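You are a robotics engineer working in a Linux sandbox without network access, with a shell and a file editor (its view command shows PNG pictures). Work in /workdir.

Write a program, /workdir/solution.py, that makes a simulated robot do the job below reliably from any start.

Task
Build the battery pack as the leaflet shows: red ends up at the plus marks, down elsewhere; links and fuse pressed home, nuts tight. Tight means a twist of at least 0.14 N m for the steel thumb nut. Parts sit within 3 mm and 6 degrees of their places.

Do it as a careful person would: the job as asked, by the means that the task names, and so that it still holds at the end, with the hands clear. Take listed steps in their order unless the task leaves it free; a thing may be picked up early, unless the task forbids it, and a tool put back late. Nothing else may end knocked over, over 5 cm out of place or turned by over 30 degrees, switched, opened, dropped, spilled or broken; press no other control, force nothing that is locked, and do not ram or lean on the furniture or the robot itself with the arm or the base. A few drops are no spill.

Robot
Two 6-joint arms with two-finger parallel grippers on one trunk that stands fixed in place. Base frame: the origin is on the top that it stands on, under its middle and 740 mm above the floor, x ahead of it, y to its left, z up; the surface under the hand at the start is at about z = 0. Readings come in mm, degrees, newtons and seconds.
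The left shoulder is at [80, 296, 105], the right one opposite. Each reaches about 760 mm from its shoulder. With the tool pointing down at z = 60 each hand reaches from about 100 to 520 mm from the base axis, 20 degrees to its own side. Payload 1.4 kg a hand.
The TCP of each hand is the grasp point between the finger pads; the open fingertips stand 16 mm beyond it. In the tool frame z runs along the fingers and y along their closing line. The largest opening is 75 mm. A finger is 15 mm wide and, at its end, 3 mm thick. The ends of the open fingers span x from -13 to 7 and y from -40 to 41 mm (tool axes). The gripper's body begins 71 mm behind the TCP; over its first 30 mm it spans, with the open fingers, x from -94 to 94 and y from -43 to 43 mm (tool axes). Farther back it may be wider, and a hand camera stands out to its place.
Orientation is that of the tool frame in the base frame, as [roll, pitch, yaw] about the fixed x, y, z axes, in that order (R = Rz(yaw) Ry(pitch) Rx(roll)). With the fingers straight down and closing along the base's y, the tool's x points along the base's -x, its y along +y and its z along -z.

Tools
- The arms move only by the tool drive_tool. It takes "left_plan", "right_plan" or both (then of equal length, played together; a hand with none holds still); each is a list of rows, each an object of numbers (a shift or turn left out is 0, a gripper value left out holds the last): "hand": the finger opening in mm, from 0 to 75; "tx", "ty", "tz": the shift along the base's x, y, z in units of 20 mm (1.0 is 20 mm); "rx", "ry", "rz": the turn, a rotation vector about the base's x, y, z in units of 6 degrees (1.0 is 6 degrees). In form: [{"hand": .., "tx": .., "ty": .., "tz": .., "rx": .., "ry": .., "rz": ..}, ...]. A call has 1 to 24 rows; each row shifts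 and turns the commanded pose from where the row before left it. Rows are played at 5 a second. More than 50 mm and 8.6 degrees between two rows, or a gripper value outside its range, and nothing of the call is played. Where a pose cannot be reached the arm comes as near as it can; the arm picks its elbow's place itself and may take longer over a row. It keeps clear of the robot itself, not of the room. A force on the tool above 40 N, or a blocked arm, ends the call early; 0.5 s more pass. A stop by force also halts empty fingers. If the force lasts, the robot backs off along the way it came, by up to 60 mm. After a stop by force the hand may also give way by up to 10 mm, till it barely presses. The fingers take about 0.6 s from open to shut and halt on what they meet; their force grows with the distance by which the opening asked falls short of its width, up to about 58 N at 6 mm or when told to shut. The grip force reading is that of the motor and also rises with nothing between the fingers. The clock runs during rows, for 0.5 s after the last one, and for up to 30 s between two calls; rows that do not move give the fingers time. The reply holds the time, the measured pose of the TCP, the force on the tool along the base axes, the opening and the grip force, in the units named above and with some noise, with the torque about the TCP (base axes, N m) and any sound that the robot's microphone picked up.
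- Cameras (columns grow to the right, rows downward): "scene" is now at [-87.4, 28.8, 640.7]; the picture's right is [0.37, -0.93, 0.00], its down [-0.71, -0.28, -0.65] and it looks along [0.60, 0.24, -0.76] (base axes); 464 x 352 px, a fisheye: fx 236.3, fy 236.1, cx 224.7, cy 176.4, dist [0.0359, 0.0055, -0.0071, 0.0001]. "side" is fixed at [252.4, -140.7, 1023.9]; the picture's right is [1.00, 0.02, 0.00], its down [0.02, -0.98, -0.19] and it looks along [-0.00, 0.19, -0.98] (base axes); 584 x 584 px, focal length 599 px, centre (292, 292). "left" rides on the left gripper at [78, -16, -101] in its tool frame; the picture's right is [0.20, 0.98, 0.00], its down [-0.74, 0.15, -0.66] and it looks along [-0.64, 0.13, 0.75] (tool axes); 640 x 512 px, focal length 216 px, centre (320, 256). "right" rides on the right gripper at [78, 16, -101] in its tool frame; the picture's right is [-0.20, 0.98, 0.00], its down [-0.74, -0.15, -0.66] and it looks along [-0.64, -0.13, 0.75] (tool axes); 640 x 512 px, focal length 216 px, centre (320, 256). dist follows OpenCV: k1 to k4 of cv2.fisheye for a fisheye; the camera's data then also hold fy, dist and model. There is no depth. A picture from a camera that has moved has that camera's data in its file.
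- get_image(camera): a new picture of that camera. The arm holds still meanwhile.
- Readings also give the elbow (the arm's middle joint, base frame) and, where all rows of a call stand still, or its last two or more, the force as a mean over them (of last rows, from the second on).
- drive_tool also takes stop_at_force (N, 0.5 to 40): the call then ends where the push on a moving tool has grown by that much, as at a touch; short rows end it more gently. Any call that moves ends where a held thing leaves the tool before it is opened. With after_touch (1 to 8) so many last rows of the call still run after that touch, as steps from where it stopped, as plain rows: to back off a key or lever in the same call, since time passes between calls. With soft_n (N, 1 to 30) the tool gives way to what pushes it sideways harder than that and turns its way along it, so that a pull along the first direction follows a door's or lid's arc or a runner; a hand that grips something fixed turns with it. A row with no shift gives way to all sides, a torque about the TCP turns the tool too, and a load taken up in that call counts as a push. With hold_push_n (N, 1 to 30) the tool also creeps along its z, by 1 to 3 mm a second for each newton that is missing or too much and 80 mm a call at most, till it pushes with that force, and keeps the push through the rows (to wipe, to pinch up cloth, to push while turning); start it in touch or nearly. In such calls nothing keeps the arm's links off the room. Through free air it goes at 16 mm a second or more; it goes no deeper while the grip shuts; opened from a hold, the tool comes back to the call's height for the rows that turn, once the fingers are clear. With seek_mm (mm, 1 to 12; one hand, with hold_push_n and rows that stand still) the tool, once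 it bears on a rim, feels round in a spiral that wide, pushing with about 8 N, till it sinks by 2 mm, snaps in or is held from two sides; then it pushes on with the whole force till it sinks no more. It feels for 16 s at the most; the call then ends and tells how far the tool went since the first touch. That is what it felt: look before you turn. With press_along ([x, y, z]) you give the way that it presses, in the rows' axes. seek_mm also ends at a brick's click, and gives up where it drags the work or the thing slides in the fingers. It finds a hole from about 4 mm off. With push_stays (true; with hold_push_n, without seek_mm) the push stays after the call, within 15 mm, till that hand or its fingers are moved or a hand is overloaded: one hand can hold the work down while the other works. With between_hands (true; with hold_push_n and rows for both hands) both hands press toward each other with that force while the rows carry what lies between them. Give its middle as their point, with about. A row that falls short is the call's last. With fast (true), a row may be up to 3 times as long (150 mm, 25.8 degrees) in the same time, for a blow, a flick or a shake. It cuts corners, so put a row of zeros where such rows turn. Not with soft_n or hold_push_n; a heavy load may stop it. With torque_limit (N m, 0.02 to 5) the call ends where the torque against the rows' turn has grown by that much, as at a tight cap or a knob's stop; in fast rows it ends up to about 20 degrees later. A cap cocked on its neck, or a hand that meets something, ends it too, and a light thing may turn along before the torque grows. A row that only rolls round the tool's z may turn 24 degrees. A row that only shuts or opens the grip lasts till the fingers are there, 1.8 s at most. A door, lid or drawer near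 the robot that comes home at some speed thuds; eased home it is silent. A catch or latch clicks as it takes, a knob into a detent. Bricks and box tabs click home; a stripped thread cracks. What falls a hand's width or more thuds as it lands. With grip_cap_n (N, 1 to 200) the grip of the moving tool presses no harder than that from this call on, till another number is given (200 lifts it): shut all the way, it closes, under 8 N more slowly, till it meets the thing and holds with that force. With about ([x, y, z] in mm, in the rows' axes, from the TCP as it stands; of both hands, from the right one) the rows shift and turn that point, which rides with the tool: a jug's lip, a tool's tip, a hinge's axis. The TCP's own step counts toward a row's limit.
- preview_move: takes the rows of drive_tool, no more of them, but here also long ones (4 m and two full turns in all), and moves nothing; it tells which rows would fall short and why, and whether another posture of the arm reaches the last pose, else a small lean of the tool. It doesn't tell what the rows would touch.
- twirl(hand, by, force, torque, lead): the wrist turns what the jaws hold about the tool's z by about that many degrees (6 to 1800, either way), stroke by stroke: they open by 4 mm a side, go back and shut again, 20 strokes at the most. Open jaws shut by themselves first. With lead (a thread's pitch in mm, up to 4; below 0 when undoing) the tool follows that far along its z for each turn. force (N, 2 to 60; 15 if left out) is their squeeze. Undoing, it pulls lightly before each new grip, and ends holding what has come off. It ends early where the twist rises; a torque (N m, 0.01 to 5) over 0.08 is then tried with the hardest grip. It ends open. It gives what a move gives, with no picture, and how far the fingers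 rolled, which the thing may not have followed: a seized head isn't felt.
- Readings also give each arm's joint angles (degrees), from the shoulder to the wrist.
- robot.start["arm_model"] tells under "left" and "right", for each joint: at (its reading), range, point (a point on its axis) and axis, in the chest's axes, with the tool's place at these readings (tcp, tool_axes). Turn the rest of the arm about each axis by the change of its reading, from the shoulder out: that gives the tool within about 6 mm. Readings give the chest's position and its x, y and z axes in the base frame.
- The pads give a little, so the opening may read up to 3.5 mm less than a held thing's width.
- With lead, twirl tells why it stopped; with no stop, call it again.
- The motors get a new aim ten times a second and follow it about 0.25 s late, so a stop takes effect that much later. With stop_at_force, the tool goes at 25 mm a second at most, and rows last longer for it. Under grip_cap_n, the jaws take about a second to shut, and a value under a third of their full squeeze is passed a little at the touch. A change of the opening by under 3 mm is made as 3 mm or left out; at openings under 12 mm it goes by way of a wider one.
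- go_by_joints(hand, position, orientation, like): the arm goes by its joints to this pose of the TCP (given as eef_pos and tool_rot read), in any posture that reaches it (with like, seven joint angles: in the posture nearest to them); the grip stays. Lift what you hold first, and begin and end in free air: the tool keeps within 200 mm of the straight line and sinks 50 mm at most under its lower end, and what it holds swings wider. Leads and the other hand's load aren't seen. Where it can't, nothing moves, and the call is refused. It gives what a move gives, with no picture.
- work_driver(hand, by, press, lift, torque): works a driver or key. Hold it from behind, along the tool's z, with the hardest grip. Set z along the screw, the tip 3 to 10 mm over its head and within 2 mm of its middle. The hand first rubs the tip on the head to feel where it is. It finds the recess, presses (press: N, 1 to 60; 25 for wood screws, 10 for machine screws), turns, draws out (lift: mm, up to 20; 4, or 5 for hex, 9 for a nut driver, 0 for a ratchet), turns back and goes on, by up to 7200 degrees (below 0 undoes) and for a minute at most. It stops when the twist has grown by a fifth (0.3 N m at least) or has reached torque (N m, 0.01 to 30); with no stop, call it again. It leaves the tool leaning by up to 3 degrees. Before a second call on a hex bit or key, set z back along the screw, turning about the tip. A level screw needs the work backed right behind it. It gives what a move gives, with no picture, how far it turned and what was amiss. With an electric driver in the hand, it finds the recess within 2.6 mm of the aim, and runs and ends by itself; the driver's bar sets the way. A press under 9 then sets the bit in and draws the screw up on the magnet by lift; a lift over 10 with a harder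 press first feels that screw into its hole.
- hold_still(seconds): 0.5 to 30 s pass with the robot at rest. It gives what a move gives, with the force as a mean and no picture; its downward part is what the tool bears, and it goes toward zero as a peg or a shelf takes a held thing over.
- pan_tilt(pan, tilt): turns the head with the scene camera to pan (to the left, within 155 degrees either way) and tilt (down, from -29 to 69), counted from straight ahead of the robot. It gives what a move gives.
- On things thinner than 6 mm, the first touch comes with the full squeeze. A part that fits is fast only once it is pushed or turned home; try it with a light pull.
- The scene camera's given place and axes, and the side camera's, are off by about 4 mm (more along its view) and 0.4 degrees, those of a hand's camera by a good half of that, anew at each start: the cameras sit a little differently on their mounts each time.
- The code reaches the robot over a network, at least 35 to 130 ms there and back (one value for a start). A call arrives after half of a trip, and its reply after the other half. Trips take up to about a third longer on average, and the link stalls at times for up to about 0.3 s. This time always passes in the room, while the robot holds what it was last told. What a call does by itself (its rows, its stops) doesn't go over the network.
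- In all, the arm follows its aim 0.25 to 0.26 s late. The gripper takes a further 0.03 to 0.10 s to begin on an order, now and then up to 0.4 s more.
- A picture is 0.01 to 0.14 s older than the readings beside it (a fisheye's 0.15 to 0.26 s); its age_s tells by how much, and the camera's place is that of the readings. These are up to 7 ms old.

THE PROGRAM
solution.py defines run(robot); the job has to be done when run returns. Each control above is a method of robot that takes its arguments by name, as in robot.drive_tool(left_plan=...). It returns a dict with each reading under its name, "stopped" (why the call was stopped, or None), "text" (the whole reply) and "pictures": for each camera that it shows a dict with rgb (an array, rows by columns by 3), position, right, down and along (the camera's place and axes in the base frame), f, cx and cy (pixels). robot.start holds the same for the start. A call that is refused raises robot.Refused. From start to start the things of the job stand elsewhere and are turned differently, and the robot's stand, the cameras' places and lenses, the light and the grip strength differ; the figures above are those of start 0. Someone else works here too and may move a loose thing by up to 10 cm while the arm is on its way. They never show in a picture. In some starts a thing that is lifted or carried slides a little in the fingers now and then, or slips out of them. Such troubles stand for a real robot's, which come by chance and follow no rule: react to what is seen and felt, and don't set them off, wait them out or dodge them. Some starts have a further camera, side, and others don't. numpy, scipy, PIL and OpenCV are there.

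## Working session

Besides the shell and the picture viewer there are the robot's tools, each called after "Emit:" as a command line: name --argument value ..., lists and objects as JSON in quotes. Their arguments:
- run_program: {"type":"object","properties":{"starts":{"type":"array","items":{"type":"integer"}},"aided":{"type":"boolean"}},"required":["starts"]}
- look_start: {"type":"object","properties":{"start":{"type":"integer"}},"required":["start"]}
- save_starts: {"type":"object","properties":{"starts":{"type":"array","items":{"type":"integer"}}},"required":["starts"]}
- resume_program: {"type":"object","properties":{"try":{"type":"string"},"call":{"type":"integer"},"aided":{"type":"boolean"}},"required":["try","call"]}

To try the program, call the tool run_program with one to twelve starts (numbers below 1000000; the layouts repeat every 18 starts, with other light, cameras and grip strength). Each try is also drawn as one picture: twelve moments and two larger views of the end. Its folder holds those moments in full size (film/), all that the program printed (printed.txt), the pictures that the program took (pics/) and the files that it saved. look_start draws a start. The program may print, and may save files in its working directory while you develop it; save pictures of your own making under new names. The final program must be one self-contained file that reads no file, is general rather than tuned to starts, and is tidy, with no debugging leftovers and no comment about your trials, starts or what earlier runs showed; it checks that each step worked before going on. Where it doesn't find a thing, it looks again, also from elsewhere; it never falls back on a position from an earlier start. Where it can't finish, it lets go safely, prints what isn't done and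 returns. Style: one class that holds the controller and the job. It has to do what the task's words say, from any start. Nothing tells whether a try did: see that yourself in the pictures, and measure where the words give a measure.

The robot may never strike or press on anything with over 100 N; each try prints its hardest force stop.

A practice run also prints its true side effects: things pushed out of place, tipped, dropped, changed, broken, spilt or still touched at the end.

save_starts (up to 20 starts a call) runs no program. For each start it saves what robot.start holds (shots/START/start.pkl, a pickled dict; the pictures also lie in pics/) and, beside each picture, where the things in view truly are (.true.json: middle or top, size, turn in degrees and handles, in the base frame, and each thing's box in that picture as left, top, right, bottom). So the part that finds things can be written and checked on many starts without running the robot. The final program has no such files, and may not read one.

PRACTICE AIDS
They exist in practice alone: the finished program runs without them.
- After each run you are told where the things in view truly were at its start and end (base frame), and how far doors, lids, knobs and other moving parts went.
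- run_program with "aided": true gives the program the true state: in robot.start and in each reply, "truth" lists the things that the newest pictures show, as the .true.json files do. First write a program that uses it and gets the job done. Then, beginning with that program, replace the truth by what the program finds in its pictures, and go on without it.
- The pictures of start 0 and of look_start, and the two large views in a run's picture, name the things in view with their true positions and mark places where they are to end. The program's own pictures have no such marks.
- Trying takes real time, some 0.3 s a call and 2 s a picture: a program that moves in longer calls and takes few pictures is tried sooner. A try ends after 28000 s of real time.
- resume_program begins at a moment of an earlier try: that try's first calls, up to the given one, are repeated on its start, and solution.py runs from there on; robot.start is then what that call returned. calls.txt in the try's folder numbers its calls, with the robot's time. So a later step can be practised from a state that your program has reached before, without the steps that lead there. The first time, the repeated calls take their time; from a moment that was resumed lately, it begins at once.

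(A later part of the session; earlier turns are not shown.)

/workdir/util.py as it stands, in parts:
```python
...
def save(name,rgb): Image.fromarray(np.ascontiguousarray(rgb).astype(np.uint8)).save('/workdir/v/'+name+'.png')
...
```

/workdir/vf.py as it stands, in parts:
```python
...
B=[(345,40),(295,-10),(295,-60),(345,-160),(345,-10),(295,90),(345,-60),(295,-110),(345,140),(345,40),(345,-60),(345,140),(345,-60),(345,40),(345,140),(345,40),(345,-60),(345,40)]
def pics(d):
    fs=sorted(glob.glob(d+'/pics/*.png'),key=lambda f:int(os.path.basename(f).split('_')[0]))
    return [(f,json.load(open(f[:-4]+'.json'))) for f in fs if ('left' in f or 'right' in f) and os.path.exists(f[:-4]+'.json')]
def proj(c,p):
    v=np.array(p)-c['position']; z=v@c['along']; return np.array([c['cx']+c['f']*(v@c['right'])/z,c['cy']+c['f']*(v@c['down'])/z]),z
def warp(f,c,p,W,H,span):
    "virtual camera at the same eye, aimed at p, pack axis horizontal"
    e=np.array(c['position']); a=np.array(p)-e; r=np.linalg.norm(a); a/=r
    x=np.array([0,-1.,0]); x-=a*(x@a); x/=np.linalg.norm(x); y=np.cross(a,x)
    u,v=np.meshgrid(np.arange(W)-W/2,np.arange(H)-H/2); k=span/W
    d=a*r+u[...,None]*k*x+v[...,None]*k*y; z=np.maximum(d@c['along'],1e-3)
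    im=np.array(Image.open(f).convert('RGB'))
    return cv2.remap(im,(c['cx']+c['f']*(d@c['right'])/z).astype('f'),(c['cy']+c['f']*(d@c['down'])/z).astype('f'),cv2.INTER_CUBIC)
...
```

View /workdir/v/top.png

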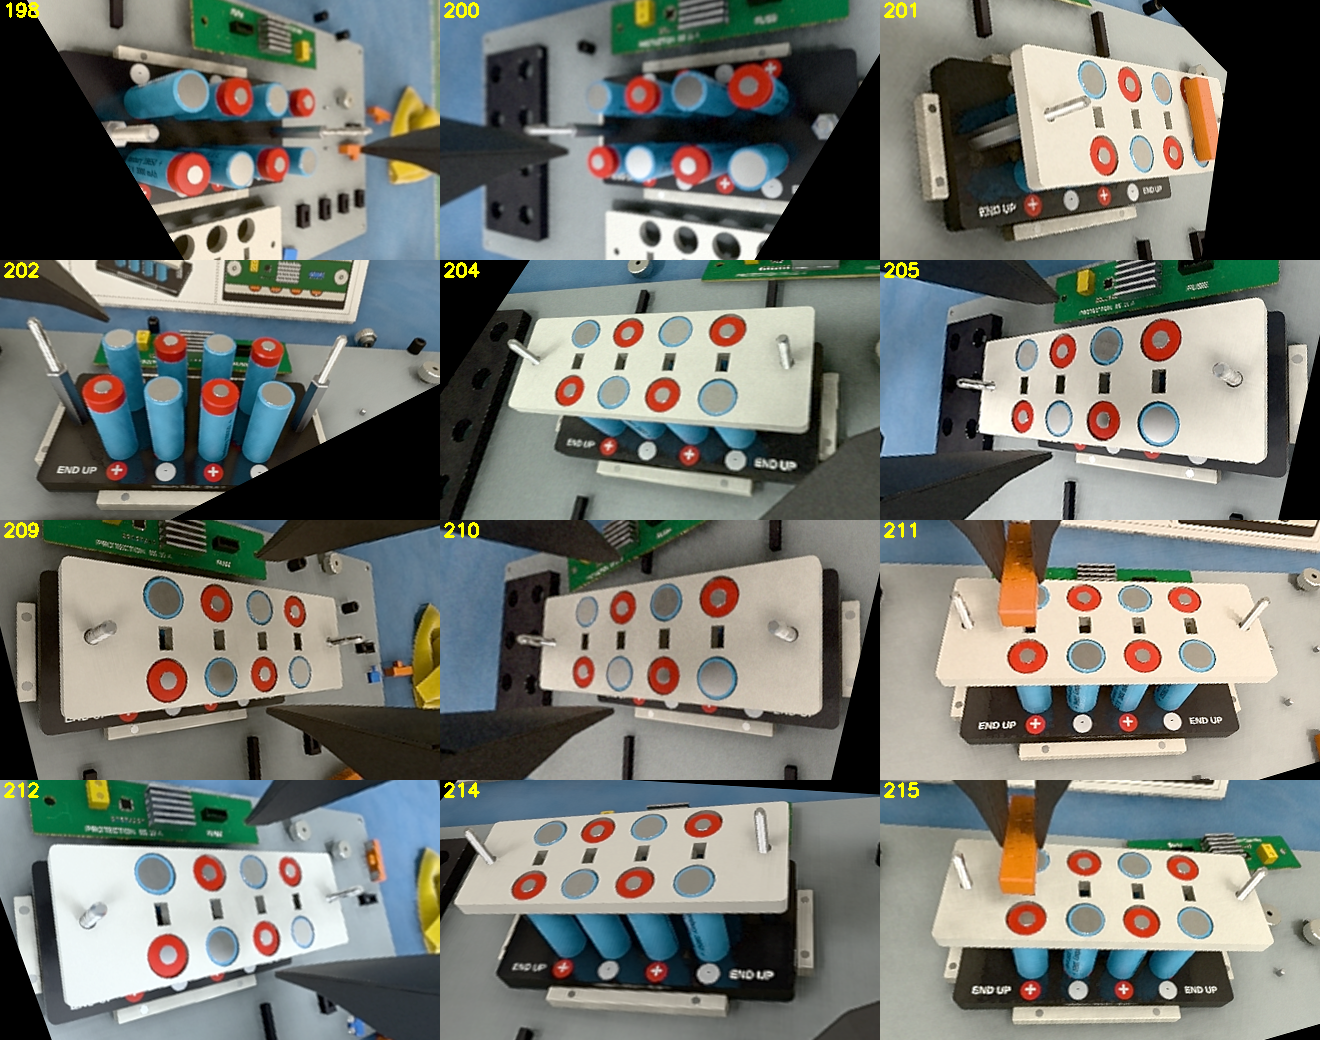

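View /workdir/v/scene.png

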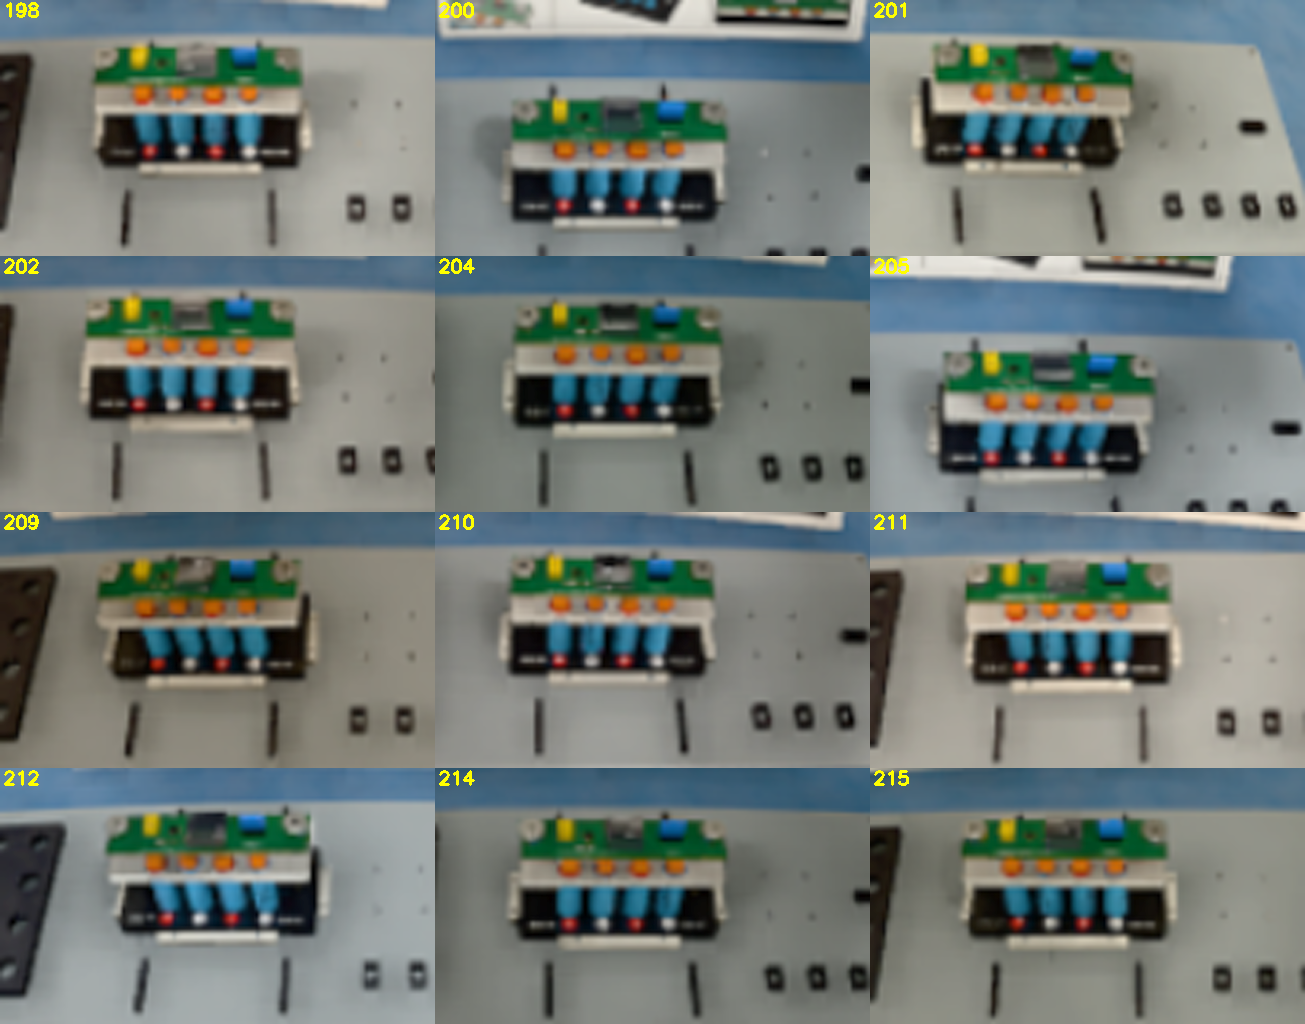

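View /workdir/v/last.png

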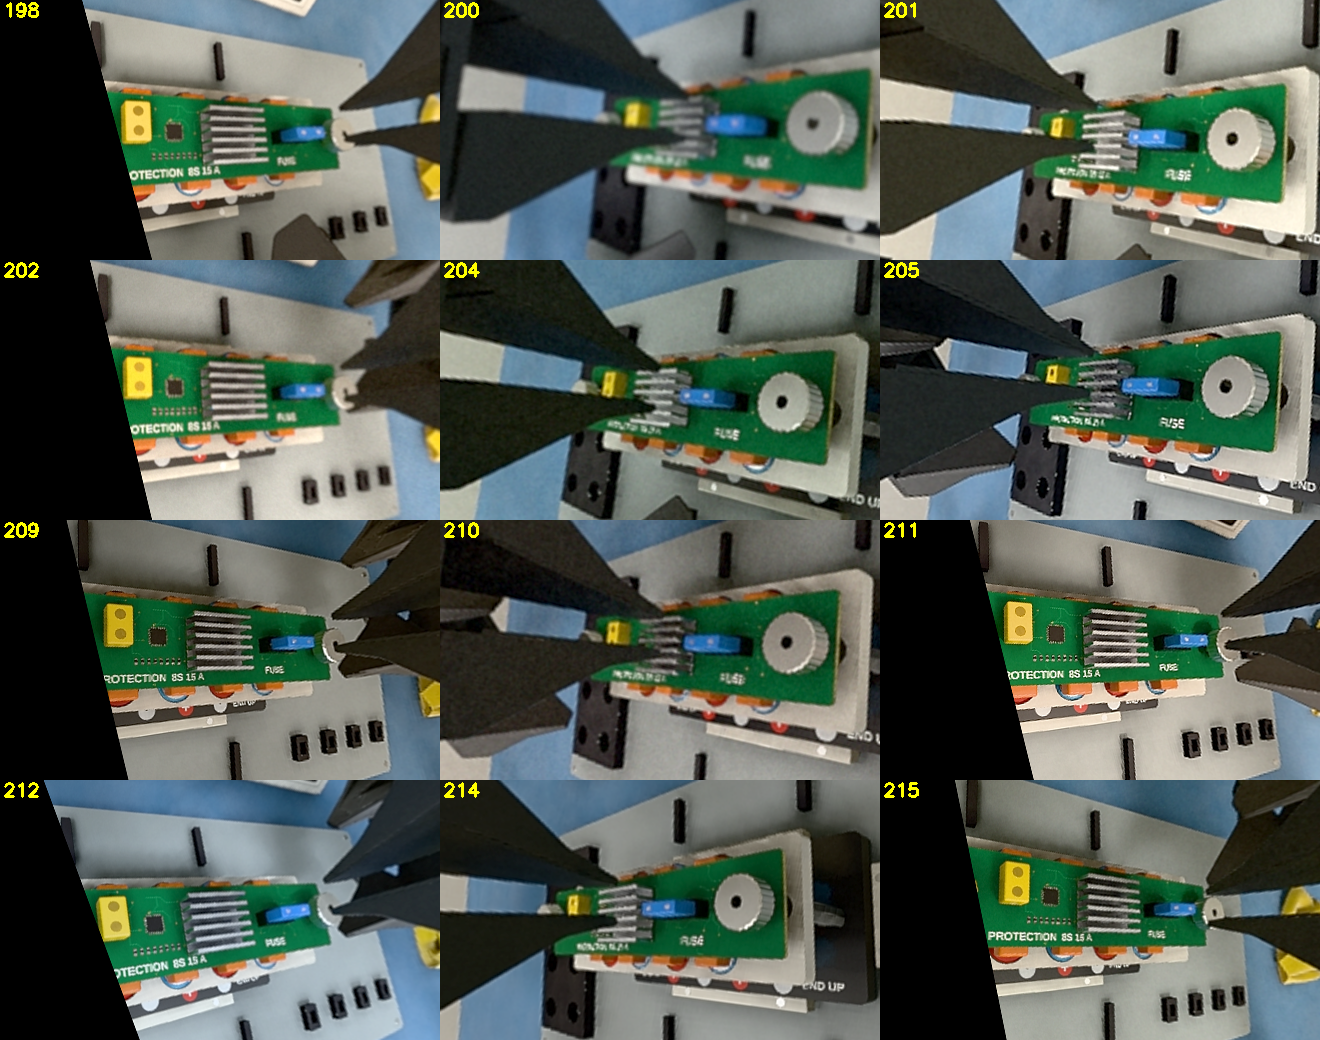

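```bash
cd /workdir && python - <<'E'
import sys,glob,numpy as np,cv2,json
from PIL import Image
exec(open('vf.py').read().split("out=[]")[0])
def lab(im,t):
    im=np.ascontiguousarray(im); cv2.putText(im,t,(3,14),0,.45,(255,255,0),1); return im
# 201: left stud views
P=pics('runs/046_start201'); b=np.r_[B[3],0.]; c2=[]
for i,(f,c) in enumerate(P):
    p=b+(0,72,89); at,z=proj(c,p); w=np.array(c['position'])-p; r=np.linalg.norm(w)
    if i>len(P)*.76 and z>40 and 40<at[0]<600 and 30<at[1]<300: c2.append((w[2]/r+r/600,i))
ims=[lab(warp(*P[i],b+(0,50,85),330,220,150),'201 '+os.path.basename(P[i][0])) for _,i in sorted(c2)[:12:4]]
best=max(range(int(len(P)*.3),int(len(P)*.6)),key=lambda i:(lambda wv:((wv[...,0]>2.6*wv[...,1])&(wv[...,0]>90)&(wv[...,1]<1.5*wv[...,2])).mean())(warp(*P[i],b+(0,0,82),220,110,130).astype(float)))
ims.append(lab(warp(*P[best],b+(0,0,62),330,220,220),'201'))
# 215: pictures with much green near
P=pics('runs/046_start215'); g=[]
for i in range(int(len(P)*.6),int(len(P)*.92)):
    im=np.array(Image.open(P[i][0]).convert('RGB')).astype(float)
    if ((im[...,1]>1.6*im[...,0])&(im[...,1]>1.3*im[...,2]))[150:450,120:520].mean()>0.02: g.append(i)
print([os.path.basename(P[i][0])[:-4] for i in g])
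for i in [g[int(k)] for k in np.linspace(0,len(g)*0.72,16)]:
    ims.append(lab(cv2.resize(np.array(Image.open(P[i][0]).convert('RGB'))[110:470,50:590],(330,220),interpolation=cv2.INTER_AREA),os.path.basename(P[i][0])))
Image.fromarray(np.vstack([np.hstack(ims[i:i+4]) for i in range(0,20,4)])).save('v/one.png')
E
sed -n 1,60p src/d_grips.py
```

```text
['830_right', '834_right', '837_right', '841_right', '882_left', '892_left', '894_left', '907_left', '910_right', '914_right', '916_right', '920_right', '922_right', '926_right', '940_right', '956_right', '972_right', '985_left', '992_right', '997_left', '999_left', '1006_right', '1012_left', '1014_left', '1019_right', '1021_right', '1028_left', '1042_left', '1046_left', '1051_left', '1054_left', '1056_left', '1058_left', '1060_left', '1062_left', '1067_left', '1069_left', '1071_left', '1074_left', '1093_right', '1098_right', '1103_right', '1108_right', '1111_right', '1113_right', '1117_right', '1123_right', '1134_right', '1140_right', '1147_right', '1155_right', '1163_right', '1171_right', '1179_right', '1186_right', '1193_right', '1198_right', '1205_right', '1211_right', '1222_right', '1228_right', '1239_right', '1249_right', '1252_right', '1254_right', '1256_right', '1262_right', '1264_right', '1291_left', '1294_left', '1297_left', '1304_left', '1306_left', '1309_left', '1314_left', '1322_left', '1330_left', '1338_left', '1346_left', '1356_left', '1363_left']


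# ---------------------------------------------------------------- ways to hold parts and to put them down

# Each hold: the axis along which the fingers close, the middle and half size of the zone that they
# pinch, and how much it is disliked.
HOLDS = {"cell": [((0, 1, 0), (0, 0, z), (3, 9, 9.5), cost) for z, cost in ((10, 0), (32, 0.2), (53, 0))],
         "holder": [((1, 0, 0), (0, y, 4), (30, 8, 4), cost) for y, cost in ((0, 0), (26, 2))],
         "link": [((1, 0, 0), (0, 0, 5), (23.8, 6, 4.7), 0), ((0, 1, 0), (0, 0, 5), (6, 6.4, 4.7), 0)]
         + [((0, 0, side), (17, 0, 5), (6, 6, 5), 0.6) for side in (-1, 1)],
         "spacer": [((0, 1, 0), (0, 0, 9), (2.5, 5.5, 5), 0)],
         "board": [((1, 0, 0), (0, 0, 8), (12.6, 8, 5), 0), ((0, 1, 0), (0, 0, 8), (8, 14.6, 5), 1),
                   ((1, 0, 0), (0, FUSE_Y, 6), (4, 8, 3.6), 4), ((1, 0, 0), (6.1, 46.1, 6.3), (7.6, 4.5, 4), 5)]
         + [((1, 0, 0), (0, y, 0.8), (20, 8, 2.5), 2) for y in (-32, 32)],
         "nut": [((0, 1, 0), (0, 0, 9.5), (3, 9.5, 4.5), 0)],
         "fuse": [((1, 0, 0), (0, 0, 6), (9.3, 2.7, 5), 0), ((0, 1, 0), (0, 0, 7.5), (6, 2.7, 3.6), 0),
                  ((1, 0, 0), (0, 0, -1), (9.3, 2.7, 5), 0.5)]
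         + [((0, 0, side), (0, 0, 2), (5, 2.2, 9.2), 1) for side in (-1, 1)]}
GRIP_ANGLES = [angle for angle in range(0, 360, 5) if angle % 10 == 0 or 30 < angle % 90 < 60]
LOWEST_TIP = {"board": 4.0, "spacer": 3.5, "nut": 4.0, "link": 2.5, "fuse": 4.0}
# How a kind may be put down, and by how many degrees it may still lean when it is let go.
RELAY_RESTS = {"cell": [(SIDEWAYS, 0), (UPRIGHT, 0)], "link": [(SIDEWAYS, 20)], "fuse": [(SIDEWAYS, 0)],
               "nut": [(UPRIGHT, 20), (SIDEWAYS, 20)], "spacer": [(UPRIGHT, 20)]}
PASSED, LATCHED, FASTENED = ("cell", "holder", "link", "board", "fuse"), ("link", "fuse"), ("link", "nut", "fuse")
PAD = np.array([(x, 0, z) for z in np.arange(-9.5, TIP) for x in np.arange(5.5, finger_back(z), -1)])
PAD_MIDDLE = np.array([0.0, 0.0, 6.0])
IN_PADS = np.array([1, 0, 1, 0, 1, 0])
MOST_OFF = np.array([(-7, -2, -6, -14, -5, -22), (9, 2, 1, 14, 5, 22)])
PICK_GAP, RELEASE_GAP, HOVER, DROP, SHOVE = 9.0, 6.0, 32.0, 2.0, 50.0
RELAY_COST, PASSING_COST = 3.5, 2.0


@functools.lru_cache(maxsize=None)
def symmetries(kind):
    step = 15 if SHAPES[kind].round.all() else 360 if kind == "board" else 180
    turns = [spin(z=angle) for angle in range(0, 360, step)]
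    return np.array(turns + [shift(z=14) @ UPSIDE_DOWN @ each for each in turns if kind == "spacer"])


def make_grip(kind, hold, usual, number, off=np.zeros(6)):
    """A grip that departs by a twist from a usual pose of the tool in the part's frame, or None if it is none.

    The hand comes at the pose "approach"; its closing pads square the part up, which gives "tool".
    """
    closing, middle, half, cost = hold
    width, area = 2 * abs(np.dot(closing, half)), np.prod(2 * np.array(half)[np.abs(closing) < 1])
    pivot = pose(middle, usual[:3, :3])
    tool = pivot @ untwist(off * IN_PADS) @ inverse(pivot) @ usual
    approach = pivot @ untwist(off * (1 - IN_PADS)) @ inverse(pivot) @ tool
    pads = [apply(frame, PAD + (0, side * width / 2, 0)) for frame, side in ((tool, 0), (approach, -1), (approach, 1))]
    share = (np.abs(np.subtract(pads, middle)) <= half)[..., np.abs(closing) < 1].all(2).sum(1).min() / area
    if share < (0.18 if off.any() else 0.3):
        return None
    for frame, gap in ((tool, RELEASE_GAP), (approach, PICK_GAP - 2)):
        jaws, sizes = gripper_balls("left", round(width + gap))
        if (distance_to(SHAPES[kind], apply(frame, jaws)) < sizes).any():
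            return None
    cost += 0.5 / share + np.hypot(off[3], off[5]) / 10
    return SimpleNamespace(tool=tool, approach=approach, width=width, cost=cost,
                           hold=hold, usual=usual, number=number, off=off)
```

View /workdir/v/one.png

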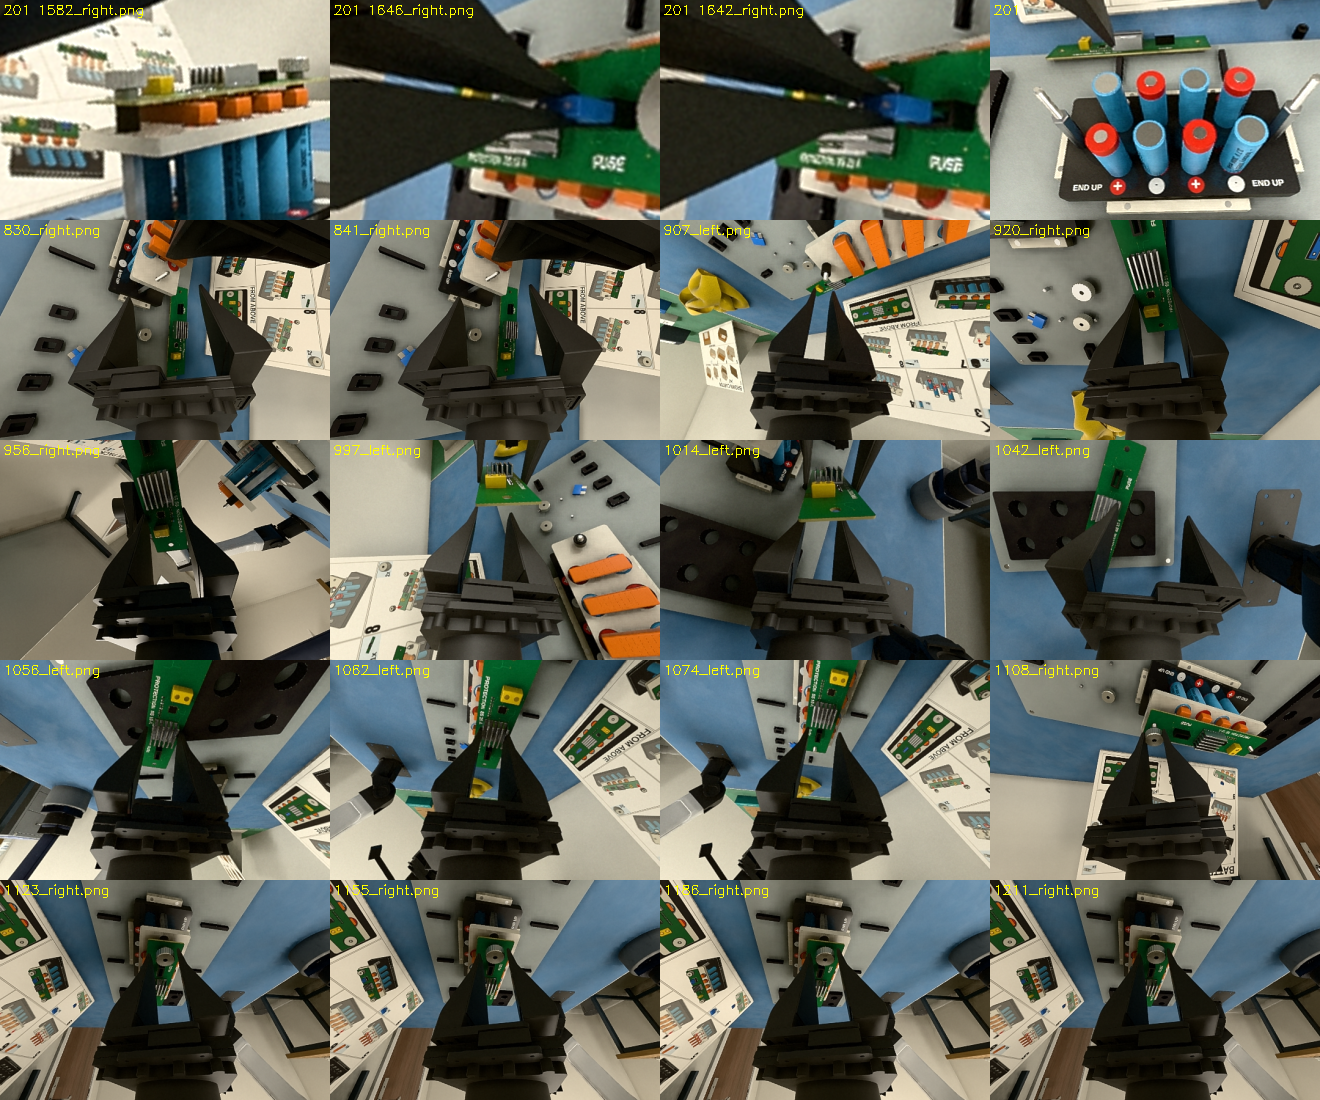

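```bash
cd /workdir && cmp solution.py old/solution_046.py && echo "same as tested build" && python -m py_compile solution.py && echo compiles && wc -l solution.py && echo "--- imports / classes / entry" && grep -nE "^(import|from|class|def run)" solution.py && echo "--- file access, truth or trial leftovers" && (grep -nE "\bopen\(|pickle|\.true|truth|imwrite|imread|np\.load|np\.save|\.save\(|TODO|DEBUG|debug|start [0-9]+|run [0-9]{3}" solution.py || echo none)
```

```text
same as tested build
compiles
2842 solution.py
--- imports / classes / entry
6:import contextlib
7:import functools
8:import heapq
9:import itertools
10:from types import SimpleNamespace
12:import cv2
13:import numpy as np
14:from scipy.spatial.transform import Rotation
1521:class Setback(Exception):
1525:class Lost(Setback):
1549:class PackBuilder:
2841:def run(robot):
--- file access, truth or trial leftovers
none
```

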